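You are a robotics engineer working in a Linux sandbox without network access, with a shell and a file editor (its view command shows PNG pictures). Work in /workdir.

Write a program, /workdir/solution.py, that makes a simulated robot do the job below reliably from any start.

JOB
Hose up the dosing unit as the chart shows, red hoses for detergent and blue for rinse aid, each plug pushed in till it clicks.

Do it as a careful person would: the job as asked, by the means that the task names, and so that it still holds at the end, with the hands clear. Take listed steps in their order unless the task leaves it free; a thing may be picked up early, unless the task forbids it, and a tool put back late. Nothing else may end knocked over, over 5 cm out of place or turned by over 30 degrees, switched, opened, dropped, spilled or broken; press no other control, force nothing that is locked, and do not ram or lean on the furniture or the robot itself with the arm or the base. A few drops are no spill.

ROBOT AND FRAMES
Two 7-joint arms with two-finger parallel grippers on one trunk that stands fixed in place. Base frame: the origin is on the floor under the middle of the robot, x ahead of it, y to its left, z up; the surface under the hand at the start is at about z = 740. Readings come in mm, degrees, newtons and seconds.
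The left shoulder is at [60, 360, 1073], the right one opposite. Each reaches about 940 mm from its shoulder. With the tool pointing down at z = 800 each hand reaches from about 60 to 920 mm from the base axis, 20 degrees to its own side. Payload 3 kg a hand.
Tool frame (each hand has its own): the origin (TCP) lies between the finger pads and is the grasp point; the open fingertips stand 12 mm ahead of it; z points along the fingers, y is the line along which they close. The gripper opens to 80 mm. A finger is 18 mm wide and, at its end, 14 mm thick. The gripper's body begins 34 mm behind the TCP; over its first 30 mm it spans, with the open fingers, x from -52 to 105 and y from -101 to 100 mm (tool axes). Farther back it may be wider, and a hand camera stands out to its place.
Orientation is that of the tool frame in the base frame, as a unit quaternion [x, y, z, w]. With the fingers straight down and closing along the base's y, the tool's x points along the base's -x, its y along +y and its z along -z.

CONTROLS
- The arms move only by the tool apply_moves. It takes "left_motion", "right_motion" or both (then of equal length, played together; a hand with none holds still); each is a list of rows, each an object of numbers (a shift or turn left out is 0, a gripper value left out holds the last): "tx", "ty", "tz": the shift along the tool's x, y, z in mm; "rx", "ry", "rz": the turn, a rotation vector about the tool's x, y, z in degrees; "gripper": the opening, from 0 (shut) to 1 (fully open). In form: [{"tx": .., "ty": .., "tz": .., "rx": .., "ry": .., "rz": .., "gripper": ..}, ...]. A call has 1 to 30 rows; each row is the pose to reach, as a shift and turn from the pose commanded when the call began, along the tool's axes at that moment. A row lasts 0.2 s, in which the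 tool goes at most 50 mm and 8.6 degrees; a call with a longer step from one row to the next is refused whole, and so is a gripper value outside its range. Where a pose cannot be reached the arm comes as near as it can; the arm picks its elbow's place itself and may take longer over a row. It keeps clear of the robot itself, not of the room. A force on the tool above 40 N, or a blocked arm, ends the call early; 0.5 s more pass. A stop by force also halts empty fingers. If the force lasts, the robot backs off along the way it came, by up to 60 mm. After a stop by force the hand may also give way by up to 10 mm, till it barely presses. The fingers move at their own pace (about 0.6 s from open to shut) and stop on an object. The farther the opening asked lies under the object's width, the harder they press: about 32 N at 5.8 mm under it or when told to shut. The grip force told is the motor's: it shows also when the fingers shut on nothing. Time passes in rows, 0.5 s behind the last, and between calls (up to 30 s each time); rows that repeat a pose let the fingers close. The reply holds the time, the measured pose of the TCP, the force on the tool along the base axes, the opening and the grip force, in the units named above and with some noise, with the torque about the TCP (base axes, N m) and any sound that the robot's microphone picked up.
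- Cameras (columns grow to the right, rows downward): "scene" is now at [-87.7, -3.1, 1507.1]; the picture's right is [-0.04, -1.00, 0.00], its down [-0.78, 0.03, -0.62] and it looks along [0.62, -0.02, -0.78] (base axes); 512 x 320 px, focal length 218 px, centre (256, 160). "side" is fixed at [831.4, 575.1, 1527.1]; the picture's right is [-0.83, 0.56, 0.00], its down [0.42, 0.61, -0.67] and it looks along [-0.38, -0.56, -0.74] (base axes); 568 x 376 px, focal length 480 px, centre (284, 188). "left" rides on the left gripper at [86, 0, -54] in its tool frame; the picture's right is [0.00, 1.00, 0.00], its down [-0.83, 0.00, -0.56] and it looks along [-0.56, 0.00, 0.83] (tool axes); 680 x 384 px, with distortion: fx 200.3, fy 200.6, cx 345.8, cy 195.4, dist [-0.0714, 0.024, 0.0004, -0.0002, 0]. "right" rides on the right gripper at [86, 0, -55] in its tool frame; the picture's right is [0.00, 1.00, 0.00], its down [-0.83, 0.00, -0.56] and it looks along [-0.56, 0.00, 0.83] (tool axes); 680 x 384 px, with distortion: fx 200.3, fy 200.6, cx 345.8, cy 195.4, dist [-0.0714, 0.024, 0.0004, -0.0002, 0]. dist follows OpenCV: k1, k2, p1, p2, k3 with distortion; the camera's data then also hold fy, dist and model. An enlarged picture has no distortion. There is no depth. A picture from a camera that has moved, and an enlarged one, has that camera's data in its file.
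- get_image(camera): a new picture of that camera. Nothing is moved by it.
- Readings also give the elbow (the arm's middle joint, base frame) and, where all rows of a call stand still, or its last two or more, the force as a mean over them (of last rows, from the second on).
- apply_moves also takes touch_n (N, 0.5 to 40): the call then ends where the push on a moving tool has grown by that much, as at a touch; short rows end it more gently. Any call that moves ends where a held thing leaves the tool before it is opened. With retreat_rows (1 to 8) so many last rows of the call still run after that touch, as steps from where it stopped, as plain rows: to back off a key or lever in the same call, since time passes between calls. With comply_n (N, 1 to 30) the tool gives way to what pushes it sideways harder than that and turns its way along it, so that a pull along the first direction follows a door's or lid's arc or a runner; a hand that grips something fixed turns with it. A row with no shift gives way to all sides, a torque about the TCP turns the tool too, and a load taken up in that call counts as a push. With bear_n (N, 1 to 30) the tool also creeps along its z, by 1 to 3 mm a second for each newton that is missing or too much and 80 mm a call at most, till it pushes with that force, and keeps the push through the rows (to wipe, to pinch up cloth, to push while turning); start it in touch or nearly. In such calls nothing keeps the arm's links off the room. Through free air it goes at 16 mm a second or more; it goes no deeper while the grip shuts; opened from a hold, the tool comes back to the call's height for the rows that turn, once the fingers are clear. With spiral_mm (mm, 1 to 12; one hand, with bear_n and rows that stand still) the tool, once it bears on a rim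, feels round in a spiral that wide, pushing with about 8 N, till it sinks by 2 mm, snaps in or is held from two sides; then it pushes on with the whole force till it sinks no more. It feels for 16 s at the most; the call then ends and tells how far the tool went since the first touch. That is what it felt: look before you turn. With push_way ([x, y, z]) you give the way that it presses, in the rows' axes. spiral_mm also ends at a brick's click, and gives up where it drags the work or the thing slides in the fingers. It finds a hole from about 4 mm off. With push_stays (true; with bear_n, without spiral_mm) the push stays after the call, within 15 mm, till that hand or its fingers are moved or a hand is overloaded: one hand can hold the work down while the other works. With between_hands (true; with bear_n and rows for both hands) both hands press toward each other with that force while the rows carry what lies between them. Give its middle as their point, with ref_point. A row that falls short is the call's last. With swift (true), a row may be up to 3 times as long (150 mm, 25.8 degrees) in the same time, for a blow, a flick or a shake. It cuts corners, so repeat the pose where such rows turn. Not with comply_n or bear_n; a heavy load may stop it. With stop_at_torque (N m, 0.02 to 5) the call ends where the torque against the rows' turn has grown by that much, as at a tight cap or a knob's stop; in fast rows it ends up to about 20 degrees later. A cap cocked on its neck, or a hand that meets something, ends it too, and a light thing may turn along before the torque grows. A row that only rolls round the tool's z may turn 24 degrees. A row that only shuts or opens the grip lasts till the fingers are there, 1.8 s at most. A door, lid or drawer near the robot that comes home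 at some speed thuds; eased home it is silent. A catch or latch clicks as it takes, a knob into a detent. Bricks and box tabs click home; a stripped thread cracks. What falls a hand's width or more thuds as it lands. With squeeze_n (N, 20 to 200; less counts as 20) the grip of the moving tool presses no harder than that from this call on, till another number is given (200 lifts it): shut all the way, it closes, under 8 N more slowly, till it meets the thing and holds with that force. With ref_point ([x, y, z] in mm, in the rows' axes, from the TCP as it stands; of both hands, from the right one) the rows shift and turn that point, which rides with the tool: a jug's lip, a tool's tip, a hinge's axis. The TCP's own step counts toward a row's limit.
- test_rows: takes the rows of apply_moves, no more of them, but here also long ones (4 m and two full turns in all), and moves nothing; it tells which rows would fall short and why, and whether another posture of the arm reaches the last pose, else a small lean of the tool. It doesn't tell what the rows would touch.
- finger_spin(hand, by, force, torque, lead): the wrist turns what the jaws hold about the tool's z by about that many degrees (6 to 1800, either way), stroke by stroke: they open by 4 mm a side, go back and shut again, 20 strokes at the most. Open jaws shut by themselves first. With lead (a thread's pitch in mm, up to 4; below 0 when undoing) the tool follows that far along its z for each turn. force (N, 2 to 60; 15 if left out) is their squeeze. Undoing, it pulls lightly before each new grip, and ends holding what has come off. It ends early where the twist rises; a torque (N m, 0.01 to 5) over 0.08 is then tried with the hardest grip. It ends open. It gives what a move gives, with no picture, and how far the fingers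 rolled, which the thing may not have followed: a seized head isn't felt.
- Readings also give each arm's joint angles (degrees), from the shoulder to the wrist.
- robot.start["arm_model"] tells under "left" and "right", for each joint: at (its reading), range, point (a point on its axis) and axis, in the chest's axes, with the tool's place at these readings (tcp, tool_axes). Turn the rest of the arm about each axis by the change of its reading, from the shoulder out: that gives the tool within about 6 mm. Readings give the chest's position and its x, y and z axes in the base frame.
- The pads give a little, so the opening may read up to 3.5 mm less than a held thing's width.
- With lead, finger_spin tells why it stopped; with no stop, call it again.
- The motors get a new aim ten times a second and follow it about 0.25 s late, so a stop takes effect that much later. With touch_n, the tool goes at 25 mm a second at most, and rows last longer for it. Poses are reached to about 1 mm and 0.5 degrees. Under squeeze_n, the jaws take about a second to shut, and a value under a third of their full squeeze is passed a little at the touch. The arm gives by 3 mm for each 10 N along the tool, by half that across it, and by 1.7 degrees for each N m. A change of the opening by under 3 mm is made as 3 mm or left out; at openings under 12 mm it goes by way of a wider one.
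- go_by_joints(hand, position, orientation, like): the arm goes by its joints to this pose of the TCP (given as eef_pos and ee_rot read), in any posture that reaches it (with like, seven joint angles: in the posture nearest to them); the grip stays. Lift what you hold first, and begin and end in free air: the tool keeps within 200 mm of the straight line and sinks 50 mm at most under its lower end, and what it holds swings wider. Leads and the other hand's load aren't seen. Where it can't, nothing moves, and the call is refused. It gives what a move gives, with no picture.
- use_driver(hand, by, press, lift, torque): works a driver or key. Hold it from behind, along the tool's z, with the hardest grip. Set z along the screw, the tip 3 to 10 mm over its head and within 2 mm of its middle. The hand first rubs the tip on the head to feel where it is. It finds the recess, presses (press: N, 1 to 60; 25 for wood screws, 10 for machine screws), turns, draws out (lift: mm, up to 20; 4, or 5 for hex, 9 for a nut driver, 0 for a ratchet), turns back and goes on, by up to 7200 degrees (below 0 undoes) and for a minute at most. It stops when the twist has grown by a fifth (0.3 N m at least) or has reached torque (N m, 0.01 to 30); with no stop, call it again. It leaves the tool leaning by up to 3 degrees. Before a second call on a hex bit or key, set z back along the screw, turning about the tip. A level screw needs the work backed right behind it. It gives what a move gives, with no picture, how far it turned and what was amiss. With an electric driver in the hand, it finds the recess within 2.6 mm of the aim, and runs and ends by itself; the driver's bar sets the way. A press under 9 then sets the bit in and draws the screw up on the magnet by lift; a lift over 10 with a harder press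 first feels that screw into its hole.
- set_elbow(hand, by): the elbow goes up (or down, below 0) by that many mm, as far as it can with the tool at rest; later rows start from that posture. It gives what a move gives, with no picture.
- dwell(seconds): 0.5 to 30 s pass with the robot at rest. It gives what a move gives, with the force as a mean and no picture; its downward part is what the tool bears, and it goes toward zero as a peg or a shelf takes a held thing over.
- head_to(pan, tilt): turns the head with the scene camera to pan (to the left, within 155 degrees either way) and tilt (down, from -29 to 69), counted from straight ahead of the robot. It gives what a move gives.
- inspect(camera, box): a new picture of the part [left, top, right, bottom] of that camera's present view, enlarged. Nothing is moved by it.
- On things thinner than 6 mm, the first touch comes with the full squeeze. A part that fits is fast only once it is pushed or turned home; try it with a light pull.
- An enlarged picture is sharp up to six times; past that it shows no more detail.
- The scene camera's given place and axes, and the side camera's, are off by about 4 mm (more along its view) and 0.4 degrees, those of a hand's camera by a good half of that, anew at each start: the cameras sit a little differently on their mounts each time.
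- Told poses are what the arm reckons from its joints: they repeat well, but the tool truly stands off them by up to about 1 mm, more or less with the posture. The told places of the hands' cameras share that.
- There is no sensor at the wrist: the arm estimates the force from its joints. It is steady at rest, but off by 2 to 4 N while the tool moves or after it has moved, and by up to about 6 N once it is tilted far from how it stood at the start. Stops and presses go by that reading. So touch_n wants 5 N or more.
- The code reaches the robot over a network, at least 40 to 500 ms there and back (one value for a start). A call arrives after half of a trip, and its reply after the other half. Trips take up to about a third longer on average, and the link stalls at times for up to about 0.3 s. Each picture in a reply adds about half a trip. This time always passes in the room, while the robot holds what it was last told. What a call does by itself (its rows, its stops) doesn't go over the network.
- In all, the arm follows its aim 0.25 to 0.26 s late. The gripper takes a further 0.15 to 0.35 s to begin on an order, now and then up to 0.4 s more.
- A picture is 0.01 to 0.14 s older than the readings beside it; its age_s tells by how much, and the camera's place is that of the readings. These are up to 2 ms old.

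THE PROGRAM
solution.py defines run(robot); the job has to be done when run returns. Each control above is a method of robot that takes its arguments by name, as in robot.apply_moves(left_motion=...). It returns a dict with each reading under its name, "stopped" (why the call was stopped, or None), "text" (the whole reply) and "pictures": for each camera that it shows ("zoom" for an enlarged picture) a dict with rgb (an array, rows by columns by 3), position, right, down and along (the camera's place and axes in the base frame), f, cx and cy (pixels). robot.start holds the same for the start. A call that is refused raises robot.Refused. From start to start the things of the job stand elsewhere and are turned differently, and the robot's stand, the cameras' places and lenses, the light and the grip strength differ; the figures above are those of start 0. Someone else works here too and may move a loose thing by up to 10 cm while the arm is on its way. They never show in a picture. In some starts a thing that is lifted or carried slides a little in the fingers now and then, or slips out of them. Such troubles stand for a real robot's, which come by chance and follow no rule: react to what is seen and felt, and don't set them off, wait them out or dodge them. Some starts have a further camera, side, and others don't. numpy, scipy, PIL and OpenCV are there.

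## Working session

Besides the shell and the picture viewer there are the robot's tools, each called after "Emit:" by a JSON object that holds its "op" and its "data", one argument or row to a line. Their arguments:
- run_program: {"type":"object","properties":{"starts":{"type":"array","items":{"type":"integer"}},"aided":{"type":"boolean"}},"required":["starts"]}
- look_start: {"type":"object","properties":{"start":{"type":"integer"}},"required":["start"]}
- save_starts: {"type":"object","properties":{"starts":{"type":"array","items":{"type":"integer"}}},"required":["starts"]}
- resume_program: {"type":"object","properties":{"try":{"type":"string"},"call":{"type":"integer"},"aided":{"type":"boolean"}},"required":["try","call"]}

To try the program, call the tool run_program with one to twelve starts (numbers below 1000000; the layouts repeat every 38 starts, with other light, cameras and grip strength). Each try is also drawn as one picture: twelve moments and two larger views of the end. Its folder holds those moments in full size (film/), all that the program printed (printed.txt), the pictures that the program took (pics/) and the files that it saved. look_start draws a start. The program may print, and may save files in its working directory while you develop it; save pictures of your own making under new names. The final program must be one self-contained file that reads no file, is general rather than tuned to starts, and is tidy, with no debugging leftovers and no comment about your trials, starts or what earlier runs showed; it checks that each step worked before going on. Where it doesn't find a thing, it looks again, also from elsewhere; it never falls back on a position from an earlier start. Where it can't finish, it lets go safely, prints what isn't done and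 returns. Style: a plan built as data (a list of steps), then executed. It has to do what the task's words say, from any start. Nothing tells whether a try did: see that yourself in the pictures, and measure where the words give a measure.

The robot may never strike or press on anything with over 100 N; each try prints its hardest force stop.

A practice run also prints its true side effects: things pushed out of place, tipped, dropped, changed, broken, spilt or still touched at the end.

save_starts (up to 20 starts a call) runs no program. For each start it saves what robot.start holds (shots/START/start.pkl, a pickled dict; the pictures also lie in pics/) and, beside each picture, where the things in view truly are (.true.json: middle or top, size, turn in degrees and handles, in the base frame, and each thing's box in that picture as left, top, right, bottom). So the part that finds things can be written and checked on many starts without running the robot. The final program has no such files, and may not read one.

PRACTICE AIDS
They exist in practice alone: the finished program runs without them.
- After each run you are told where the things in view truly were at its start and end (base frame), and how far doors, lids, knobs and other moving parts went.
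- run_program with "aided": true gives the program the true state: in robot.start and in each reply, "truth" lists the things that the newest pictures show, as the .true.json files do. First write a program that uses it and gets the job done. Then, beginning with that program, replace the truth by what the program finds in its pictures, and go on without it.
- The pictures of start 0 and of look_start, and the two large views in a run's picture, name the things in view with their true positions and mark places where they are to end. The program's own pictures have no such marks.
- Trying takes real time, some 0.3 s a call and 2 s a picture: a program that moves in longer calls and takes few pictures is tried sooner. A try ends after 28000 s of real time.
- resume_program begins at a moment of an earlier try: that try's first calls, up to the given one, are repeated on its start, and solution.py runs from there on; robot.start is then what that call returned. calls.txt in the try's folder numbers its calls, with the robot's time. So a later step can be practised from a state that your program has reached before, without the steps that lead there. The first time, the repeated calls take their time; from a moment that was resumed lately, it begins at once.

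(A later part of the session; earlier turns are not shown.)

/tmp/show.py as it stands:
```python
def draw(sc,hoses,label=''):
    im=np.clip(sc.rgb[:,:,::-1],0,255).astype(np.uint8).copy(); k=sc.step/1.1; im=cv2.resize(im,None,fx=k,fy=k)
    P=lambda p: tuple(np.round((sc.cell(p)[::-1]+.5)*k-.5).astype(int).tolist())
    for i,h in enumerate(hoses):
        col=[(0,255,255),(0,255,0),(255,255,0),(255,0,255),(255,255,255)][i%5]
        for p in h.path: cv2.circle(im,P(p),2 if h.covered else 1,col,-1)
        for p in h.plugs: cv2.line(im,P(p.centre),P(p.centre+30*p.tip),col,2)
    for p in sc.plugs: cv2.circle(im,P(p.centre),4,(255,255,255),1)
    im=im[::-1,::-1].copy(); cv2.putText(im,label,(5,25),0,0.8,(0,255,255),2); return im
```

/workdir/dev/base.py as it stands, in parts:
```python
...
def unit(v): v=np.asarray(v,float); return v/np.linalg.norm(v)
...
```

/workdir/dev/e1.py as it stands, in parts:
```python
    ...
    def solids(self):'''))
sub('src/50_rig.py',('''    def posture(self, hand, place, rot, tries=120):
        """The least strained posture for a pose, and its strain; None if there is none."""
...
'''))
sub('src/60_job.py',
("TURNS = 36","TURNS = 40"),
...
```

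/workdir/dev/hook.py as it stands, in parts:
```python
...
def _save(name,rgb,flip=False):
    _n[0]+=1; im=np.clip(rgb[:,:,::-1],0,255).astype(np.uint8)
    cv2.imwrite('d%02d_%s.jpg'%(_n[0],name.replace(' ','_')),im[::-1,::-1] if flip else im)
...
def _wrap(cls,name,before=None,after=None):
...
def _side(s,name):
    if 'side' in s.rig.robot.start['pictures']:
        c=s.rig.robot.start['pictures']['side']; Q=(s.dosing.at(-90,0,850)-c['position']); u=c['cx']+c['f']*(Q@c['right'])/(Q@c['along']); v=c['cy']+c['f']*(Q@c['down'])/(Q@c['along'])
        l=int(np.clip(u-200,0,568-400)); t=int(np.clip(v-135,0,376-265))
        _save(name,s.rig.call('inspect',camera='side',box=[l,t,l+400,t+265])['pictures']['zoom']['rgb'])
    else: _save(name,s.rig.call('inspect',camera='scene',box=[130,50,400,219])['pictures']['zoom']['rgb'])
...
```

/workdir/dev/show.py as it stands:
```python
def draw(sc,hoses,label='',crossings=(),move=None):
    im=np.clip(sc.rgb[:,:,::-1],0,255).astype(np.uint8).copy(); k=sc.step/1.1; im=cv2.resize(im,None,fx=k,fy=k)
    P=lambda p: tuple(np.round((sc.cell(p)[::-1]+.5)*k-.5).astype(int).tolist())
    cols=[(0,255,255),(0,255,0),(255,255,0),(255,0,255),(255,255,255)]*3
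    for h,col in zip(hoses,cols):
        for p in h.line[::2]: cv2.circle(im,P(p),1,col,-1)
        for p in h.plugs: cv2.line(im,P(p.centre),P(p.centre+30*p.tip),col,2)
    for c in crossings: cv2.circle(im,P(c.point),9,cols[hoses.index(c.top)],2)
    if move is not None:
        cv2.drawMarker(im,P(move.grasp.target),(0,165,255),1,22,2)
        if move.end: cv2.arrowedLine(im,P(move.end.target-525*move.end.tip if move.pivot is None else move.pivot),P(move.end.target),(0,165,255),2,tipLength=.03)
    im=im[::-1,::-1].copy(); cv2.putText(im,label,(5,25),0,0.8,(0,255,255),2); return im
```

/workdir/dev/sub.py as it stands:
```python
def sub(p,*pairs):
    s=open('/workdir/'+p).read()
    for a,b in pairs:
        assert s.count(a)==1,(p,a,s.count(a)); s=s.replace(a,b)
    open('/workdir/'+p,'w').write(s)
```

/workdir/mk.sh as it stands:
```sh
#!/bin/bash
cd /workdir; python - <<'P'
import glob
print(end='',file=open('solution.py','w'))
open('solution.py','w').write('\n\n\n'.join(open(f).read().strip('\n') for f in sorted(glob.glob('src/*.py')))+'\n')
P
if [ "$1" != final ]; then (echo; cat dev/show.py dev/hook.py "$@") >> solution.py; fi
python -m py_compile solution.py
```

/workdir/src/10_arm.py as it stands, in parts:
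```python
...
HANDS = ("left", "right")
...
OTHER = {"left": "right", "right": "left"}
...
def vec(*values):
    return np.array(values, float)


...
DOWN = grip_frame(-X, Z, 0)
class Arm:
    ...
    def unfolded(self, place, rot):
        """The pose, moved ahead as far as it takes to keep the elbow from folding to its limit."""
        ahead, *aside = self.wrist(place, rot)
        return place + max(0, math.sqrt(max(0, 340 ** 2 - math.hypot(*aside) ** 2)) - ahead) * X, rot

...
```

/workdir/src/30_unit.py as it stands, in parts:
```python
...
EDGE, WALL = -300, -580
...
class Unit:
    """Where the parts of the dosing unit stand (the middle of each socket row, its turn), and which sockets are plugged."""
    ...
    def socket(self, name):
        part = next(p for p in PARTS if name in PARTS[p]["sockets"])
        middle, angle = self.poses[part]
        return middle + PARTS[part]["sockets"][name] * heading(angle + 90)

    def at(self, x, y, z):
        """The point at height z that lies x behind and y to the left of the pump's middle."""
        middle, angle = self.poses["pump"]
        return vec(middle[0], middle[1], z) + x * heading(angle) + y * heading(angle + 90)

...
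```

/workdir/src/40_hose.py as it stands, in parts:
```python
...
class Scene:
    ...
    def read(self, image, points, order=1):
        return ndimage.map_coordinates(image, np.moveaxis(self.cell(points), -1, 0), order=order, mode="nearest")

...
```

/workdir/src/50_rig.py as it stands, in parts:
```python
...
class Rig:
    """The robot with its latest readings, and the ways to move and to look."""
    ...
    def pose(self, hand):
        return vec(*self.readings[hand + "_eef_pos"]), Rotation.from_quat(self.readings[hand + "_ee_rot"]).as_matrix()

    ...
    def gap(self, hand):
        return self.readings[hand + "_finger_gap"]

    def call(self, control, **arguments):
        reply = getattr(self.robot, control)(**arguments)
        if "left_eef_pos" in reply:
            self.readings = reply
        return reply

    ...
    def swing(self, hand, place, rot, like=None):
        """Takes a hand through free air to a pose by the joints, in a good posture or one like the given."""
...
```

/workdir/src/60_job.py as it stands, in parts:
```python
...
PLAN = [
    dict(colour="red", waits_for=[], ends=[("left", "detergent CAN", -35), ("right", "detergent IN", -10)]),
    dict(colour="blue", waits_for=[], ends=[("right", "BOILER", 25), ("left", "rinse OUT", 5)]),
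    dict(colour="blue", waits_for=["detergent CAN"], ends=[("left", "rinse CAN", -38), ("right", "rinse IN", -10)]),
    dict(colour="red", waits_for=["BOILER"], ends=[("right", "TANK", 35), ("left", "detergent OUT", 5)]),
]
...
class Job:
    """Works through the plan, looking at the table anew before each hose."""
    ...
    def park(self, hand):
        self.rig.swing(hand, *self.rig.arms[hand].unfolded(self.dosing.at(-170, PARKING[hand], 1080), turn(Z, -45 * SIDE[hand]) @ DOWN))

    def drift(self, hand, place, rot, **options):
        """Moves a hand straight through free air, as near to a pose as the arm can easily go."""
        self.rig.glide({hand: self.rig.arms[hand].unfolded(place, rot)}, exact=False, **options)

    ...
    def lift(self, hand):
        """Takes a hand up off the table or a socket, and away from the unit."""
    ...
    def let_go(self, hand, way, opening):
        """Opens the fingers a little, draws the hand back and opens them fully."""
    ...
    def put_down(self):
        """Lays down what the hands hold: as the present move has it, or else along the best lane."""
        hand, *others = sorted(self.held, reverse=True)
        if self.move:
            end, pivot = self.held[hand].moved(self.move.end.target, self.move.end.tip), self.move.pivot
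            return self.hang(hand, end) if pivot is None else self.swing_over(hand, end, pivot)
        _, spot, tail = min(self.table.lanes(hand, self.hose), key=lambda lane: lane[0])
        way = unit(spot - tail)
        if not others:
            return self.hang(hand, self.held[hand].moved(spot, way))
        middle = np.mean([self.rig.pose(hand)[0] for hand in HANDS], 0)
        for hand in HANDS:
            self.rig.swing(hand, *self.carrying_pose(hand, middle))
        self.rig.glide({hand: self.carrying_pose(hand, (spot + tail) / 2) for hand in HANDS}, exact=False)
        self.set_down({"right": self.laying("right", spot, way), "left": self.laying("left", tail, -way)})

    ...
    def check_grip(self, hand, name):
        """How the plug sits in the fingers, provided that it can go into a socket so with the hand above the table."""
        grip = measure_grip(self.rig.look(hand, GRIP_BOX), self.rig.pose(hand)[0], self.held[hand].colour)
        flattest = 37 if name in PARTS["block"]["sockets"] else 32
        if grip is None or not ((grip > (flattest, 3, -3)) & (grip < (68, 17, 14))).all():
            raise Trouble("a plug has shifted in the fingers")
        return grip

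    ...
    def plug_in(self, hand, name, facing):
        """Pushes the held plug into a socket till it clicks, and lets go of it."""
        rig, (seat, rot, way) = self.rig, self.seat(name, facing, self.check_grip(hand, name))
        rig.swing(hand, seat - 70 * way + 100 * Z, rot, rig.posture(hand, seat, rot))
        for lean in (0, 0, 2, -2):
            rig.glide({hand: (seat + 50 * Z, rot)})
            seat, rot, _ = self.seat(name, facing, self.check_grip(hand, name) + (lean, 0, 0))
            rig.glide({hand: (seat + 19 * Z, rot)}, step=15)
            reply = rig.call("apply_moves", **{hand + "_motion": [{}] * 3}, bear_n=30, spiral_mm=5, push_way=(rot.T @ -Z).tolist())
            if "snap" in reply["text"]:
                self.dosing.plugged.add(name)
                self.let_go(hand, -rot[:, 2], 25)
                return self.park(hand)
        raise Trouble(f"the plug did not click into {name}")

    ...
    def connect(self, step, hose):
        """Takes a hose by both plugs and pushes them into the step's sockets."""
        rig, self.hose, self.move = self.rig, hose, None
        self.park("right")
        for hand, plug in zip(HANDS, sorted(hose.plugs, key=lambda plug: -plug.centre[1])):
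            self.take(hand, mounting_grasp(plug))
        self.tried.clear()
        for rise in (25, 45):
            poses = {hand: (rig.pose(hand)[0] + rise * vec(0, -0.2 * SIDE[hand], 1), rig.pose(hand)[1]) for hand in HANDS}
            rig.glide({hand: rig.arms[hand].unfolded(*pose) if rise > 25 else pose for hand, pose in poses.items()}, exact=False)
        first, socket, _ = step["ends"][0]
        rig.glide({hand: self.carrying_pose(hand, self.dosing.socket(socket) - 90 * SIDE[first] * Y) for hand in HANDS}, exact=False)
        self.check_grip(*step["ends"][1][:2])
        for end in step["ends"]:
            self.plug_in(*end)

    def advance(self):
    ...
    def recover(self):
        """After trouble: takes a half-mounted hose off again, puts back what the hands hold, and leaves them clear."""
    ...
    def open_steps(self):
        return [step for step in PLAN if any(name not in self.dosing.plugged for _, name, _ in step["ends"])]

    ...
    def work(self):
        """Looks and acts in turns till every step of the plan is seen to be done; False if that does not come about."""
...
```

View /workdir/view/a.png

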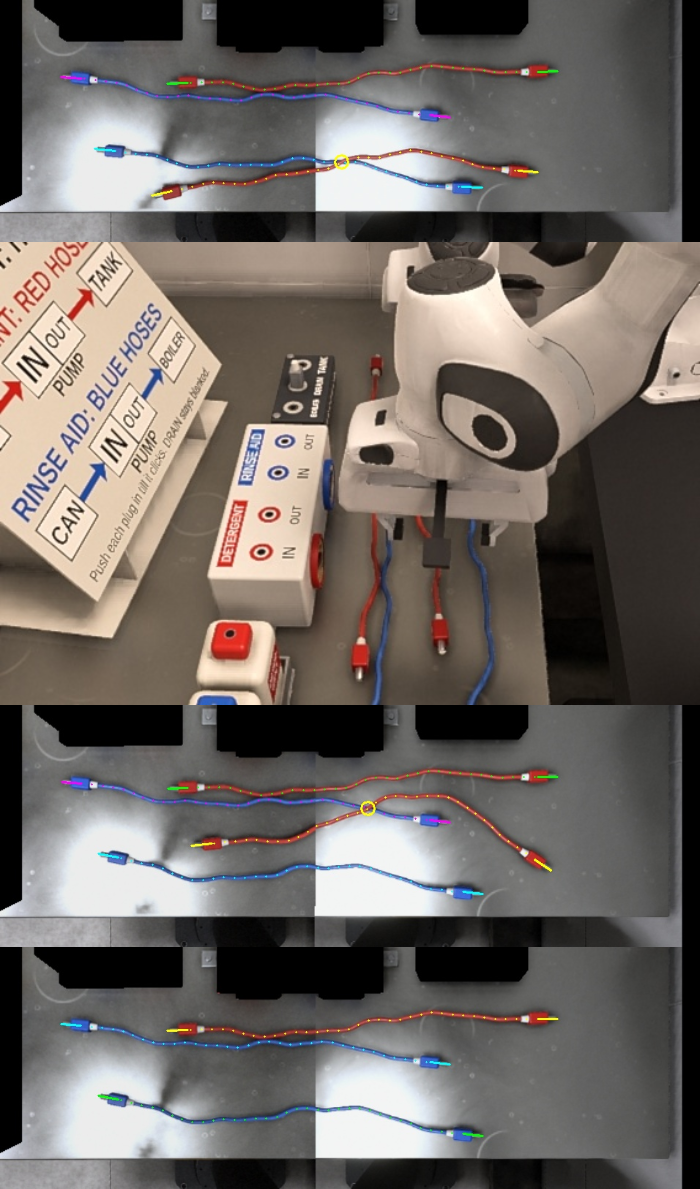

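```bash
cd /workdir && for f in 016_start23 016_start30 016_start34 018_start44 021_start53 023_start98 025_start258 025_start296 029_start1020; do echo "== $f"; awk '/^[a-z]/{p=l; l=$0} /passed its limit/{print substr(p,1,40) " | " substr(l,1,40) " | " substr($0,1,120)}' runs/$f/log.txt; done; sed -n '/#221 /,/#232 /p' runs/032_start1024/log.txt | cut -c1-150
cat > dev/x7.py <<'E'
def run(robot):
    for k,(c,b) in enumerate((('side',[150,60,450,260]),('right',[0,0,680,384]),('left',[0,0,680,384]))):
        _save(c,robot.inspect(camera=c,box=b)['pictures']['zoom']['rgb'])
    print(list(robot.start.keys()), list(robot.start['pictures']))
E
./mk.sh dev/x7.py
```

```text
== 016_start23
plug_in right BOILER 25 | survey 0 |   #2179 3792s go_by r [ 550.6 -193.9  819.4] q[  42   22  -22  137  150   30 -145] g16.5 F[0 0 4]  stopped (right hand):
plug_in right BOILER 25 | survey 0 | <run_path>.Trouble: stopped (right hand): the force on the tool passed its limit at 46 N (the readings are from after th
== 016_start30
look_closely right (array([ 339.9, -137. | plug_in right BOILER 25 |   #1477 2188s apply r [ 550.9 -191.5  847.7] q[ -96  -31  122  139  151   30 -130] g7.3 F[ 1 -1 -1]  stopped in row 3 (r
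== 016_start34
park left | plug_in right detergent IN -10 |   #132 243s apply r [535.7 110.4 839.9] q[100  56 -54 114 -16  12  92] g0.0 F[-1  1 -2] ['bear_n'] stopped in row 3 (rig
== 018_start44
recover | let_go right  29 |   #314 533s apply r [ 407.7 -298.6  757.5] q[ 11  24  11 145 -62  51 -11] g29.4 F[ 0 -1  1]  stopped in row 1 (left hand
== 021_start53
look_closely right (array([ 358.2, -273. | plug_in left rinse CAN -38 |   #336 499s apply l [545.5 328.7 886.1] q[  14    6  -15  146  119   34 -148] g16.3 F[ 1 -1  0] ['bear_n'] stopped in ro
== 023_start98
rake_out left [ 487.3 -129.1  743. ] | look_closely left [ 487.3 -129.1  743. ] |   #242 335s apply l [ 493.5 -126.1  823.1] q[ 74  38 -24 109 -28  28  96] g46.6 F[-1  0  0]  stopped in row 4 (left hand
== 025_start258
look_closely right (array([ 285.1, -144. | plug_in left detergent CAN -35 |   #54 65s apply l [544.3 249.5 885.4] q[  47    9  -34  143  129   25 -143] g16.0 F[0 0 4] ['bear_n'] stopped in row 3 (
== 025_start296
look_closely right (array([ 375.9, -242. | plug_in left rinse CAN -38 |   #372 597s apply l [545.7 328.4 887.8] q[  18    6  -16  145  113   29 -141] g16.2 F[4 2 4] ['bear_n'] stopped in row 3
look_closely right (array([ 356.2, -272. | plug_in right TANK 35 |   #464 755s apply r [ 553.4 -285.7  809.4] q[  32   22  -23  138  129   29 -145] g16.2 F[ 4 -1  2] ['bear_n'] stopped in
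== 029_start1020
look_closely right (array([ 406.9, -275. | plug_in left rinse CAN -38 |   #225 337s apply l [594.5 329.5 886.9] q[  20   12  -20  137  110   32 -137] g16.3 F[ 1 -2  2] ['bear_n'] stopped in ro
  #221 393s apply l [466.4 -77.3 916. ] q[120  45 -69 132 -18  10  89] g25.2 F[-2 -1  0]  
  #222 395s apply l [466.5 -77.2 916. ] q[120  45 -69 132 -18  10  89] g79.9 F[-1 -1 -1]  
park left
  #223 398s go_by l [444.8  77.4 957.3] q[ 95  -5 -58 140 -15  41  61] g79.9 F[ 0  0 -2]  
  #224 400s go_by l [423.2 231.7 998.4] q[ 56 -21 -37 146 -10  61  14] g79.9 F[ 2 -2 -1]  
  #225 402s go_by l [ 426.6  301.2 1010.8] q[ 39 -24 -31 147  -7  63 -12] g78.8 F[ 17 -20 -17]  stopped (left hand): the force on the tool passed its 
recover
  #226 404s dwell  
  #227 405s apply l [ 426.4  301.  1010.7] q[ 39 -24 -31 147  -7  63 -12] g78.8 F[ 17 -20 -16]  
  #228 406s apply l [ 419.3  299.8 1010. ] q[ 39 -25 -31 149  -7  63 -12] g78.5 F[ 23 -25 -19]  
  #229 408s apply r [ 378.7 -379.8 1079.9] q[-17 -44  12 155   9  68 -57] g79.9 F[ 0  0 -1]  
  #230 410s apply l [ 419.8  299.7 1010.1] q[ 39 -25 -31 148  -7  63 -12] g78.8 F[ 21 -24 -19]  
park left
  #231 411s go_by l [ 421.1  301.4 1007.6] q[ 40 -25 -33 148  -6  63 -16] g79.6 F[ 13 -14 -12]  stopped (left hand): the force on the tool passed its 
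recover
  #232 413s dwell  
```

Emit:
{"op": "resume_program", "data": {
  "try": "032_start1024",
  "call": 112
}}

```text
start 1024: the program ran to its end; ended at 203 s after 3 calls; force stops 0; side effects: du hose b is still touched; du hose is still touched; picture: runs/033_start1024/film.png
truly, at the start (base frame, mm): red hose middle [315.0, -47.0, 746.0]; red hose plug middle [279.0, 214.0, 748.0], turned -74.0 degrees; red hose plug middle [310.0, -307.0, 748.0], turned -136.0 degrees; blue hose middle [317.0, 36.0, 744.0]; blue hose plug middle [341.0, 298.0, 748.0], turned 22.0 degrees; blue hose plug middle [286.0, -224.0, 748.0], turned -67.0 degrees; red hose middle [450.0, -73.0, 744.0]; red hose plug middle [442.0, 190.0, 748.0], turned -41.0 degrees; red hose plug middle [459.0, -337.0, 748.0], turned -66.0 degrees; blue hose middle [421.0, 85.0, 744.0]; blue hose plug middle [449.0, 347.0, 748.0], turned -67.0 degrees; blue hose plug middle [393.0, -177.0, 748.0], turned -87.0 degrees; blanking plug middle [558.0, -235.0, 798.0], turned 90.0 degrees; hose chart middle [782.0, -55.0, 903.0], turned -97.0 degrees; stacking post middle [378.0, 480.0, 785.0], turned 90.0 degrees; stacking post middle [378.0, 538.0, 785.0], turned 90.0 degrees
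truly, at the end (base frame, mm): red hose middle [497.0, 162.0, 972.0]; red hose plug middle [550.0, 245.0, 875.0], turned 145.0 degrees; red hose plug middle [548.0, 110.0, 838.0], turned -10.0 degrees; blue hose middle [313.0, 34.0, 744.0]; blue hose plug middle [338.0, 294.0, 748.0], turned 22.0 degrees; blue hose plug middle [286.0, -225.0, 748.0], turned 31.0 degrees; red hose middle [450.0, -73.0, 744.0]; red hose plug middle [442.0, 190.0, 748.0], turned -41.0 degrees; red hose plug middle [459.0, -337.0, 748.0], turned -66.0 degrees; blue hose middle [421.0, 85.0, 744.0]; blue hose plug middle [449.0, 347.0, 748.0], turned -62.0 degrees; blue hose plug middle [393.0, -177.0, 748.0], turned -81.0 degrees; hose chart middle [782.0, -55.0, 903.0], turned -97.0 degrees; stacking post middle [378.0, 538.0, 785.0], turned 90.0 degrees; stacking post middle [378.0, 596.0, 785.0], turned 90.0 degrees; stacking post middle [378.0, 480.0, 785.0], turned 90.0 degrees
['stopped', 'text', 'time', 'left_eef_pos', 'left_ee_rot', 'left_force', 'left_mean force', 'left_ft_torque', 'left_finger_gap', 'left_gripper_force', 'left_joint angles', 'left_elbow', 'right_eef_pos', 'right_ee_rot', 'right_force', 'right_mean force', 'right_ft_torque', 'right_finger_gap', 'right_gripper_force', 'right_joint angles', 'right_elbow', "right joints allow a turn about the tool's z of", 'the right tool went since the first touch', 'chest position', 'chest axes', 'head pan, tilt', 'heard', 'stopped in row 3 (right hand)', 'pictures', 'arm_model'] []
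```

Emit:
{"op": "resume_program", "data": {
  "try": "032_start1024",
  "call": 116
}}

```text
start 1024: the program ran to its end; ended at 210 s after 3 calls; force stops 0; side effects: du hose is still touched; picture: runs/034_start1024/film.png
truly, at the start (base frame, mm): red hose middle [315.0, -47.0, 746.0]; red hose plug middle [279.0, 214.0, 748.0], turned -74.0 degrees; red hose plug middle [310.0, -307.0, 748.0], turned -136.0 degrees; blue hose middle [317.0, 36.0, 744.0]; blue hose plug middle [341.0, 298.0, 748.0], turned 22.0 degrees; blue hose plug middle [286.0, -224.0, 748.0], turned -67.0 degrees; red hose middle [450.0, -73.0, 744.0]; red hose plug middle [442.0, 190.0, 748.0], turned -41.0 degrees; red hose plug middle [459.0, -337.0, 748.0], turned -66.0 degrees; blue hose middle [421.0, 85.0, 744.0]; blue hose plug middle [449.0, 347.0, 748.0], turned -67.0 degrees; blue hose plug middle [393.0, -177.0, 748.0], turned -87.0 degrees; blanking plug middle [558.0, -235.0, 798.0], turned 90.0 degrees; hose chart middle [782.0, -55.0, 903.0], turned -97.0 degrees; stacking post middle [378.0, 480.0, 785.0], turned 90.0 degrees; stacking post middle [378.0, 538.0, 785.0], turned 90.0 degrees
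truly, at the end (base frame, mm): red hose middle [487.0, 159.0, 964.0]; red hose plug middle [550.0, 245.0, 875.0], turned 145.0 degrees; red hose plug middle [548.0, 110.0, 838.0], turned -10.0 degrees; blue hose middle [313.0, 34.0, 744.0]; blue hose plug middle [338.0, 294.0, 748.0], turned 22.0 degrees; blue hose plug middle [286.0, -225.0, 748.0], turned 31.0 degrees; red hose middle [450.0, -73.0, 744.0]; red hose plug middle [442.0, 190.0, 748.0], turned -41.0 degrees; blue hose middle [421.0, 85.0, 744.0]; blue hose plug middle [449.0, 347.0, 748.0], turned -62.0 degrees; blue hose plug middle [393.0, -177.0, 748.0], turned -81.0 degrees; stacking post middle [378.0, 538.0, 785.0], turned 90.0 degrees; stacking post middle [378.0, 596.0, 785.0], turned 90.0 degrees; stacking post middle [378.0, 480.0, 785.0], turned 90.0 degrees; stacking post middle [378.0, 654.0, 785.0], turned 90.0 degrees; long divider middle [435.0, 567.0, 771.0], turned -90.0 degrees
['stopped', 'text', 'time', 'left_eef_pos', 'left_ee_rot', 'left_force', 'left_mean force', 'left_ft_torque', 'left_finger_gap', 'left_gripper_force', 'left_joint angles', 'left_elbow', 'right_eef_pos', 'right_ee_rot', 'right_force', 'right_mean force', 'right_ft_torque', 'right_finger_gap', 'right_gripper_force', 'right_joint angles', 'right_elbow', "right joints allow a turn about the tool's z of", 'chest position', 'chest axes', 'head pan, tilt', 'pictures', 'arm_model'] []
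```

Emit:
{"op": "resume_program", "data": {
  "try": "032_start1024",
  "call": 117
}}

```text
start 1024: the program ran to its end; ended at 212 s after 3 calls; force stops 1, the hardest at 57 N; side effects: du hose is still touched; picture: runs/035_start1024/film.png
truly, at the start (base frame, mm): red hose middle [315.0, -47.0, 746.0]; red hose plug middle [279.0, 214.0, 748.0], turned -74.0 degrees; red hose plug middle [310.0, -307.0, 748.0], turned -136.0 degrees; blue hose middle [317.0, 36.0, 744.0]; blue hose plug middle [341.0, 298.0, 748.0], turned 22.0 degrees; blue hose plug middle [286.0, -224.0, 748.0], turned -67.0 degrees; red hose middle [450.0, -73.0, 744.0]; red hose plug middle [442.0, 190.0, 748.0], turned -41.0 degrees; red hose plug middle [459.0, -337.0, 748.0], turned -66.0 degrees; blue hose middle [421.0, 85.0, 744.0]; blue hose plug middle [449.0, 347.0, 748.0], turned -67.0 degrees; blue hose plug middle [393.0, -177.0, 748.0], turned -87.0 degrees; blanking plug middle [558.0, -235.0, 798.0], turned 90.0 degrees; hose chart middle [782.0, -55.0, 903.0], turned -97.0 degrees; stacking post middle [378.0, 480.0, 785.0], turned 90.0 degrees; stacking post middle [378.0, 538.0, 785.0], turned 90.0 degrees
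truly, at the end (base frame, mm): red hose middle [512.0, 97.0, 958.0]; red hose plug middle [550.0, 244.0, 875.0], turned 146.0 degrees; red hose plug middle [547.0, 109.0, 838.0], turned -11.0 degrees; blue hose middle [313.0, 34.0, 744.0]; blue hose plug middle [338.0, 294.0, 748.0], turned 22.0 degrees; blue hose plug middle [286.0, -225.0, 748.0], turned 31.0 degrees; red hose middle [450.0, -73.0, 744.0]; red hose plug middle [442.0, 190.0, 748.0], turned -41.0 degrees; red hose plug middle [459.0, -337.0, 748.0], turned -66.0 degrees; blue hose middle [421.0, 85.0, 744.0]; blue hose plug middle [449.0, 347.0, 748.0], turned -62.0 degrees; blue hose plug middle [393.0, -177.0, 748.0], turned -81.0 degrees; stacking post middle [378.0, 538.0, 785.0], turned 90.0 degrees; stacking post middle [378.0, 596.0, 785.0], turned 90.0 degrees; stacking post middle [378.0, 480.0, 785.0], turned 90.0 degrees; blanking plug middle [558.0, -235.0, 798.0], turned 90.0 degrees
['stopped', 'text', 'time', 'left_eef_pos', 'left_ee_rot', 'left_force', 'left_ft_torque', 'left_finger_gap', 'left_gripper_force', 'left_joint angles', 'left_elbow', 'right_eef_pos', 'right_ee_rot', 'right_force', 'right_ft_torque', 'right_finger_gap', 'right_gripper_force', 'right_joint angles', 'right_elbow', 'chest position', 'chest axes', 'head pan, tilt', 'stops so far', 'stopped (right hand)', 'pictures', 'arm_model'] []
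```

```bash
cd /workdir && python - <<'E'
import cv2,numpy as np
rows=[]
for r in (33,34,35):
    a=[cv2.imread('runs/0%d_start1024/%s.jpg'%(r,f)) for f in ('d01_side','d02_right')]
    rows.append(np.hstack([cv2.resize(i,(int(420*i.shape[1]/i.shape[0]),420)) for i in a]))
cv2.imwrite('view/a.png',np.vstack(rows))
E
```

```text
(no output)
```

View /workdir/view/a.png

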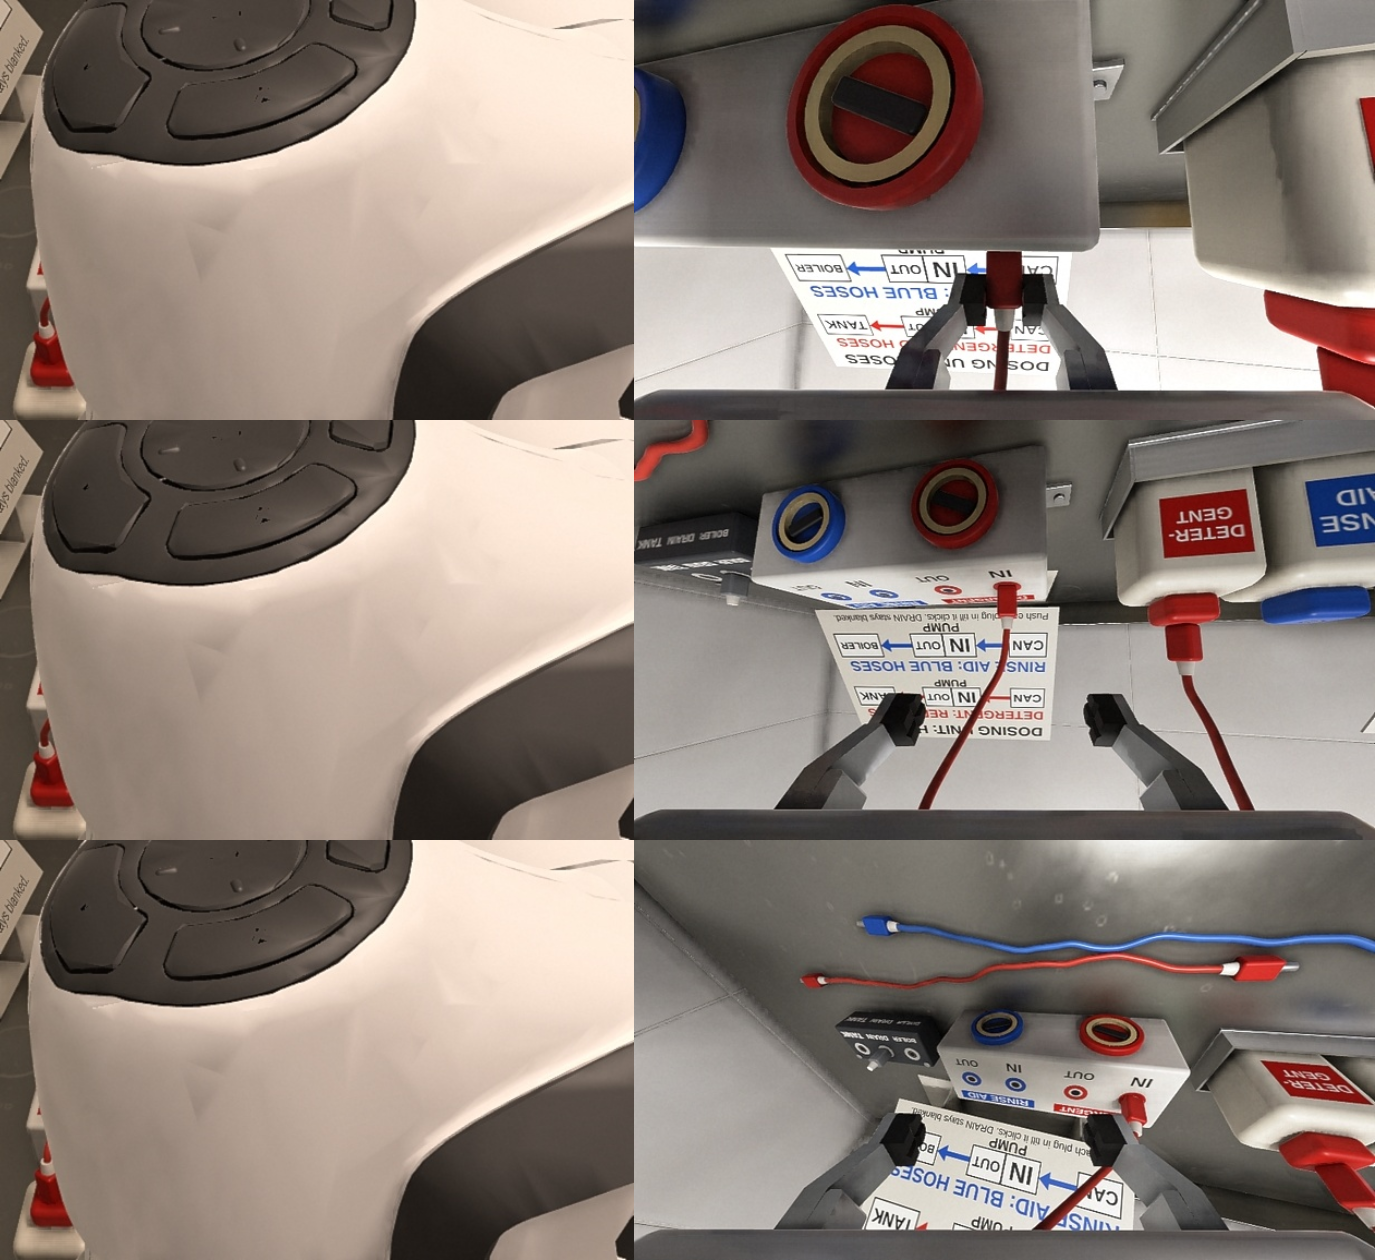

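```bash
cd /workdir && for i in 1 2 3 4; do echo "--- x$i"; cat dev/x$i.py | head -30; done; cat dev/sub.py; grep -m1 -A0 "^{'pump" runs/032_start1024/log.txt; sed -n '220,228p' runs/032_start1024/calls.txt
```

```text
--- x1
_cg=Job.check_grip
def _cg2(s,hand,name):
    try: g=_cg(s,hand,name)
    except Trouble:
        _save('shift'+hand,s.rig.call('inspect',camera=hand,box=GRIP_BOX)['pictures']['zoom']['rgb']); LOG('   grip bad',_mg[0]); raise
    LOG('   grip',hand,g); return g
Job.check_grip=_cg2
_mg=[0]; _m=measure_grip
def measure_grip(*a): _mg[0]=_m(*a); return _mg[0]
_r=Job.recover
def _rec(s): _side(s,"trouble"); return _r(s)
Job.recover=_rec
_lc=Job.look_closely
def _lc2(s,hand,grasp):
    try: return _lc(s,hand,grasp)
    except Trouble:
        v=s.rig.look_at(hand,grasp.target,60); _save('close',v.rgb); pickle.dump((dict(v.__dict__),s.dosing.poses,grasp.target,grasp.tip,grasp.colour),open('c%02d.pkl'%_n[0],'wb')); raise
Job.look_closely=_lc2
_oh=Job.overhangs
def _oh2(s,hand,colour):
    la=s.rig.look_at; keep=[]
    s.rig.look_at=lambda *a:(keep.append(la(*a)),keep[0])[1]
    try: r=_oh(s,hand,colour)
    finally: del s.rig.look_at
    v=keep[0]; im=v.rgb.copy()
    for x in (EDGE-15,EDGE+3): cv2.polylines(im,[v.pixel(np.array([s.dosing.at(x,y,HOSE_Z) for y in(-450,400)])).astype(np.int32)],False,(0,255,0))
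    _save('edge%d'%r,im); LOG('   overhangs',r)
    if r: _ev.append('o')
    return r
Job.overhangs=_oh2
--- x2

def run(robot):
    job=Job(robot); job.locate_unit(); job.survey(0); rig=job.rig; out=[]
    T=job.table
    for hose in T.hoses:
        for plug in hose.plugs:
            hand='left' if plug.tip[1]>0 else 'right'
            if abs(plug.tip[1])<0.7 or not T.has_room(plug) or not mounting_grasp(plug).fits(T.scene,T.scene.relief(plug)): continue
            if sum(o[0]==hand for o in out)>=12: continue
            try:
                job.park(OTHER[hand]); g=job.come_down(hand,mounting_grasp(plug))
                for slant,behind,rise in((43,10,0),(35,10,1),(27,8,2),(19,10,2),(43,6,2),(49,12,2),(55,10,3),(61,8,4)):
                    k=Grasp(g.colour,g.target,g.tip,17,slant,behind=behind,rise=rise)
                    if slant>50 and not k.fits(T.scene,T.scene.relief(plug)): continue
                    rig.glide({hand:(rig.pose(hand)[0]+4*Z,rig.pose(hand)[1])}); rig.glide({hand:(k.place+4*Z,k.rot)}); rig.glide({hand:(k.place,k.rot)},step=3)
                    p=rig.call('inspect',camera=hand,box=[265,195,425,335])['pictures']['zoom']
                    out.append((hand,p,rig.pose(hand),rig.mounts[hand],g.colour,g.target,g.tip))
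                job.lift(hand); rig.grip(hand,80)
            except Trouble as t: print(t); job.lift(hand)
    pickle.dump(out,open('cal.pkl','wb')); print(len(out))
--- x3

def run(robot):
    job=Job(robot); job.locate_unit()
    for hand,slant in(('left',43),('right',43)):
      try:
        job.survey(0); T=job.table
        hoses=[h for h in T.hoses if len(h.plugs)==2 and not any(c.under is h for c in T.crossings)]
        hose=min(hoses,key=lambda h:h.line[:,0].mean()); plug=max(hose.plugs,key=lambda p:SIDE[hand]*p.centre[1])
        job.hose,job.move=hose,None; job.park(OTHER[hand])
        job.take(hand,mounting_grasp(plug)); job.lift(hand); print(job.check_grip(hand,'TANK'))
        job.put_down()
      except Trouble as t: print(t)
    job.work(); print(''.join(_ev))
--- x4
def _work(s):
    for k in range(3):
        s.survey(0)
        M=[m for m in s.table.moves() if m.end is None and m.grasp.width==PLUG_WIDTH]
        if k==2 or not M: break
        m=max(M,key=lambda m:m.grasp.target[0]-m.cost*20); print('drag',m.hand,(m.grasp.target-s.dosing.at(0,0,0)).round(),m.grasp.style)
        s.rearrange(m)
    return True
Job.work=_work
def sub(p,*pairs):
    s=open('/workdir/'+p).read()
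    for a,b in pairs:
        assert s.count(a)==1,(p,a,s.count(a)); s=s.replace(a,b)
    open('/workdir/'+p,'w').write(s)
{'pump': (array([548.3,  20.6, 825.1]), np.float64(0.05)), 'cans': (array([549.7, 285.7, 862.8]), np.float64(0.07)), 'block': (array([ 558.6, -234.5,  785. ]), np.float64(0.03))} {'left': array([-0.5, -0.9, -1. ,  0.1, -0.1, -0. ]), 'right': array([-2.1,  1.5,  1.9,  0.1, -0.2, -0.1])}
220 391.2 s apply_moves
221 392.6 s apply_moves
222 394.8 s apply_moves
223 397.5 s go_by_joints
224 399.8 s go_by_joints
225 401.7 s go_by_joints
226 403.6 s dwell
227 404.9 s apply_moves
228 406.1 s apply_moves
```

```bash
cd /workdir && cp -r src dev/src_030 && python - <<'E'
exec(open('dev/sub.py').read())
sub('src/50_rig.py',('''    def call(self, control, **arguments):''','''    def force(self, hand):
        return vec(*self.readings[hand + "_force"])

    def call(self, control, **arguments):'''))
sub('src/60_job.py',
('''                self.let_go(hand, -rot[:, 2], 25)
                return self.park(hand)
''','''                return self.let_go(hand, -rot[:, 2], 25)
'''),
('''        first, socket, _ = step["ends"][0]
''','''        (first, socket, _), (second, inner_socket, _) = outer, inner = step["ends"]
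'''),
('''        self.check_grip(*step["ends"][1][:2])
        for end in step["ends"]:
            self.plug_in(*end)
''','''        self.check_grip(second, inner_socket)
        self.plug_in(*outer)
        self.park(first)
        self.plug_in(*inner)
        self.leave_loop(second, self.loop_foot(step))

    def loop_foot(self, step):
        """The point midway between a step's sockets, over which its hose stands in a loop."""
        return np.mean([self.dosing.socket(name) for _, name, _ in step["ends"]], 0)

    def leave_loop(self, hand, foot):
        """Turns a hand upright in front of a loop and draws it back and up, so that the hose slides off if it lies on it."""
        for back, z in ((130, 960), (200, 1110)):
            self.rig.swing(hand, *self.rig.arms[hand].unfolded(vec(foot[0] - back, foot[1], z), DOWN))

    def unhook(self, hand):
        """Frees a hand if the loop of a mounted hose pulls on it."""
        (place, rot), pull = self.rig.pose(hand), self.rig.force(hand)
        feet = [self.loop_foot(step) for step in PLAN if step not in self.open_steps()]
        foot = max(feet, key=lambda foot: unit(foot - place) @ pull, default=None)
        if foot is not None and unit(foot - place) @ pull > 9:
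            self.drift(hand, place + 30 * unit(pull), rot)
            if OTHER[hand] not in self.held:
                self.lift(OTHER[hand])
                self.park(OTHER[hand])
            self.leave_loop(hand, foot)
'''),
('''        for hand in HANDS:
            if hand not in self.held or rig.gap(hand) < 2:
''','''        for hand in HANDS:
            self.unhook(hand)
            if hand not in self.held or rig.gap(hand) < 2:
'''))
E
ls shots | head -3
cat > dev/x7.py <<'E'
def run(robot):
    Rig.lens=lambda s,h,p:(vec(86,0,-54.5),np.array([[0,1,0],[-.83,0,-.56],[-.56,0,.83]]),200.3,vec(345.8,195.4))
    robot.start['pictures'].update(left=None,right=None)
    job=Job(robot); rig=job.rig
    job.dosing=Unit({'pump':(vec(548.3,20.6,825.1),.05),'cans':(vec(549.7,285.7,862.8),.07),'block':(vec(558.6,-234.5,785),.03)})
    rig.mounts={'left':vec(-.5,-.9,-1,.1,-.1,0),'right':vec(-2.1,1.5,1.9,.1,-.2,-.1)}; rig.wall=job.dosing.at(0,WALL,0)[1]
    job.dosing.plugged={'detergent CAN','detergent IN'}; t=robot.start['time']
    if t>390: job.dosing.plugged|={'BOILER','rinse OUT'}
    try:
        if t<209: job.leave_loop('right',job.loop_foot(PLAN[0]))
        elif 390<t<396: job.leave_loop('left',job.loop_foot(PLAN[1]))
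        else: job.recover()
    except Trouble as e: print('first',e); job.recover()
    _side(job,'after')
    print(job.work(),''.join(_ev))
for _k in('leave_loop','unhook'): _wrap(Job,_k)
E
./mk.sh dev/x7.py
```

```text
0
1
10
```

Emit:
{"op": "resume_program", "data": {
  "try": "032_start1024",
  "call": 116
}}

```text
start 1024: the program crashed; ended at 222 s after 9 calls; force stops 2, the hardest at 54 N; side effects: du hose is still touched; picture: runs/036_start1024/film.png
truly, at the start (base frame, mm): red hose middle [315.0, -47.0, 746.0]; red hose plug middle [279.0, 214.0, 748.0], turned -74.0 degrees; red hose plug middle [310.0, -307.0, 748.0], turned -136.0 degrees; blue hose middle [317.0, 36.0, 744.0]; blue hose plug middle [341.0, 298.0, 748.0], turned 22.0 degrees; blue hose plug middle [286.0, -224.0, 748.0], turned -67.0 degrees; red hose middle [450.0, -73.0, 744.0]; red hose plug middle [442.0, 190.0, 748.0], turned -41.0 degrees; red hose plug middle [459.0, -337.0, 748.0], turned -66.0 degrees; blue hose middle [421.0, 85.0, 744.0]; blue hose plug middle [449.0, 347.0, 748.0], turned -67.0 degrees; blue hose plug middle [393.0, -177.0, 748.0], turned -87.0 degrees; blanking plug middle [558.0, -235.0, 798.0], turned 90.0 degrees; hose chart middle [782.0, -55.0, 903.0], turned -97.0 degrees; stacking post middle [378.0, 480.0, 785.0], turned 90.0 degrees; stacking post middle [378.0, 538.0, 785.0], turned 90.0 degrees
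truly, at the end (base frame, mm): red hose middle [494.0, 174.0, 986.0]; red hose plug middle [549.0, 245.0, 875.0], turned 146.0 degrees; red hose plug middle [547.0, 110.0, 838.0], turned -11.0 degrees; blue hose middle [313.0, 34.0, 744.0]; blue hose plug middle [338.0, 294.0, 748.0], turned 22.0 degrees; blue hose plug middle [286.0, -225.0, 748.0], turned 31.0 degrees; red hose middle [450.0, -73.0, 744.0]; red hose plug middle [442.0, 190.0, 748.0], turned -41.0 degrees; red hose plug middle [459.0, -337.0, 748.0], turned -66.0 degrees; blue hose middle [421.0, 85.0, 744.0]; blue hose plug middle [449.0, 347.0, 748.0], turned -62.0 degrees; blue hose plug middle [393.0, -177.0, 748.0], turned -81.0 degrees; stacking post middle [378.0, 538.0, 785.0], turned 90.0 degrees; stacking post middle [378.0, 596.0, 785.0], turned 90.0 degrees; stacking post middle [378.0, 480.0, 785.0], turned 90.0 degrees; stacking post middle [378.0, 654.0, 785.0], turned 90.0 degrees
first stopped (right hand): the force on the tool passed its limit at 54 N (the readings are from after the stop); the commanded pose is now the measured one
Traceback (most recent call last):
  File "solution.py", line 1464, in run
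    if t<209: job.leave_loop('right',job.loop_foot(PLAN[0]))
              ~~~~~~~~~~~~~~^^^^^^^^^^^^^^^^^^^^^^^^^^^^^^^^
  File "solution.py", line 1424, in g
    r=f(s,*a,**k)
  File "solution.py", line 1276, in leave_loop
    self.rig.swing(hand, *self.rig.arms[hand].unfolded(vec(foot[0] - back, foot[1], z), DOWN))
    ~~~~~~~~~~~~~~^^^^^^^^^^^^^^^^^^^^^^^^^^^^^^^^^^^^^^^^^^^^^^^^^^^^^^^^^^^^^^^^^^^^^^^^^^^^
  File "solution.py", line 968, in swing
    raise Trouble(reply["stopped"])
<run_path>.Trouble: stopped (right hand): the force on the tool passed its limit at 54 N (the readings are from after the stop); the commanded pose is now the measured one

During handling of the above exception, another exception occurred:

Traceback (most recent call last):
  File "solution.py", line 1467, in run
    except Trouble as e: print('first',e); job.recover()
                                           ~~~~~~~~~~~^^
  File "solution.py", line 1424, in g
    r=f(s,*a,**k)
  File "solution.py", line 1311, in recover
    self.unhook(hand)
    ~~~~~~~~~~~^^^^^^
  File "solution.py", line 1424, in g
    r=f(s,*a,**k)
  File "solution.py", line 1288, in unhook
    self.leave_loop(hand, foot)
    ~~~~~~~~~~~~~~~^^^^^^^^^^^^
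  File "solution.py", line 1424, in g
    r=f(s,*a,**k)
  File "solution.py", line 1276, in leave_loop
    self.rig.swing(hand, *self.rig.arms[hand].unfolded(vec(foot[0] - back, foot[1], z), DOWN))
    ~~~~~~~~~~~~~~^^^^^^^^^^^^^^^^^^^^^^^^^^^^^^^^^^^^^^^^^^^^^^^^^^^^^^^^^^^^^^^^^^^^^^^^^^^^
  File "solution.py", line 968, in swing
    raise Trouble(reply["stopped"])
<run_path>.Trouble: stopped (right hand): the force on the tool passed its limit at 48 N (the readings are from after the stop); the commanded pose is now the measured one
```

Emit:
{"op": "resume_program", "data": {
  "try": "032_start1024",
  "call": 117
}}

```text
start 1024: the program ran to its end; ended at 715 s after 267 calls; force stops 1, the hardest at 57 N; side effects: none; picture: runs/037_start1024/film.png
truly, at the start (base frame, mm): red hose middle [315.0, -47.0, 746.0]; red hose plug middle [279.0, 214.0, 748.0], turned -74.0 degrees; red hose plug middle [310.0, -307.0, 748.0], turned -136.0 degrees; blue hose middle [317.0, 36.0, 744.0]; blue hose plug middle [341.0, 298.0, 748.0], turned 22.0 degrees; blue hose plug middle [286.0, -224.0, 748.0], turned -67.0 degrees; red hose middle [450.0, -73.0, 744.0]; red hose plug middle [442.0, 190.0, 748.0], turned -41.0 degrees; red hose plug middle [459.0, -337.0, 748.0], turned -66.0 degrees; blue hose middle [421.0, 85.0, 744.0]; blue hose plug middle [449.0, 347.0, 748.0], turned -67.0 degrees; blue hose plug middle [393.0, -177.0, 748.0], turned -87.0 degrees; blanking plug middle [558.0, -235.0, 798.0], turned 90.0 degrees; hose chart middle [782.0, -55.0, 903.0], turned -97.0 degrees; stacking post middle [378.0, 480.0, 785.0], turned 90.0 degrees; stacking post middle [378.0, 538.0, 785.0], turned 90.0 degrees
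truly, at the end (base frame, mm): red hose middle [563.0, 111.0, 966.0]; red hose plug middle [550.0, 245.0, 875.0], turned 146.0 degrees; red hose plug middle [548.0, 110.0, 838.0], turned -11.0 degrees; blue hose middle [607.0, -154.0, 933.0]; blue hose plug middle [548.0, -70.0, 838.0], turned -175.0 degrees; blue hose plug middle [558.0, -187.0, 798.0], turned 25.0 degrees; red hose middle [582.0, -125.0, 922.0]; red hose plug middle [547.0, 54.0, 838.0], turned -175.0 degrees; red hose plug middle [558.0, -283.0, 798.0], turned 35.0 degrees; blue hose middle [554.0, 142.0, 962.0]; blue hose plug middle [550.0, 325.0, 875.0], turned 142.0 degrees; blue hose plug middle [548.0, -14.0, 838.0], turned -10.0 degrees; blanking plug middle [558.0, -235.0, 798.0], turned 90.0 degrees; stacking post middle [378.0, 480.0, 785.0], turned 90.0 degrees; hose chart middle [782.0, -55.0, 903.0], turned -97.0 degrees
True !1H2H3
```

Emit:
{"op": "resume_program", "data": {
  "try": "032_start1024",
  "call": 225
}}

```text
start 1024: the program ran to its end; ended at 793 s after 202 calls; force stops 8, the hardest at 71 N; side effects: none; picture: runs/038_start1024/film.png
truly, at the start (base frame, mm): red hose middle [315.0, -47.0, 746.0]; red hose plug middle [279.0, 214.0, 748.0], turned -74.0 degrees; red hose plug middle [310.0, -307.0, 748.0], turned -136.0 degrees; blue hose middle [317.0, 36.0, 744.0]; blue hose plug middle [341.0, 298.0, 748.0], turned 22.0 degrees; blue hose plug middle [286.0, -224.0, 748.0], turned -67.0 degrees; red hose middle [450.0, -73.0, 744.0]; red hose plug middle [442.0, 190.0, 748.0], turned -41.0 degrees; red hose plug middle [459.0, -337.0, 748.0], turned -66.0 degrees; blue hose middle [421.0, 85.0, 744.0]; blue hose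 plug middle [449.0, 347.0, 748.0], turned -67.0 degrees; blue hose plug middle [393.0, -177.0, 748.0], turned -87.0 degrees; blanking plug middle [558.0, -235.0, 798.0], turned 90.0 degrees; hose chart middle [782.0, -55.0, 903.0], turned -97.0 degrees; stacking post middle [378.0, 480.0, 785.0], turned 90.0 degrees; stacking post middle [378.0, 538.0, 785.0], turned 90.0 degrees
truly, at the end (base frame, mm): red hose middle [454.0, 149.0, 888.0]; red hose plug middle [550.0, 245.0, 875.0], turned 146.0 degrees; red hose plug middle [548.0, 110.0, 839.0], turned -12.0 degrees; blue hose middle [613.0, -151.0, 929.0]; blue hose plug middle [548.0, -70.0, 838.0], turned -175.0 degrees; blue hose plug middle [558.0, -187.0, 798.0], turned 25.0 degrees; red hose middle [586.0, -124.0, 921.0]; red hose plug middle [548.0, 54.0, 838.0], turned -175.0 degrees; red hose plug middle [558.0, -283.0, 798.0], turned 35.0 degrees; blue hose middle [555.0, 134.0, 893.0]; blue hose plug middle [550.0, 325.0, 875.0], turned 141.0 degrees; blue hose plug middle [548.0, -14.0, 838.0], turned -10.0 degrees; blanking plug middle [558.0, -235.0, 798.0], turned 90.0 degrees; stacking post middle [378.0, 480.0, 785.0], turned 90.0 degrees; hose chart middle [782.0, -55.0, 903.0], turned -97.0 degrees
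True !H2H3
```

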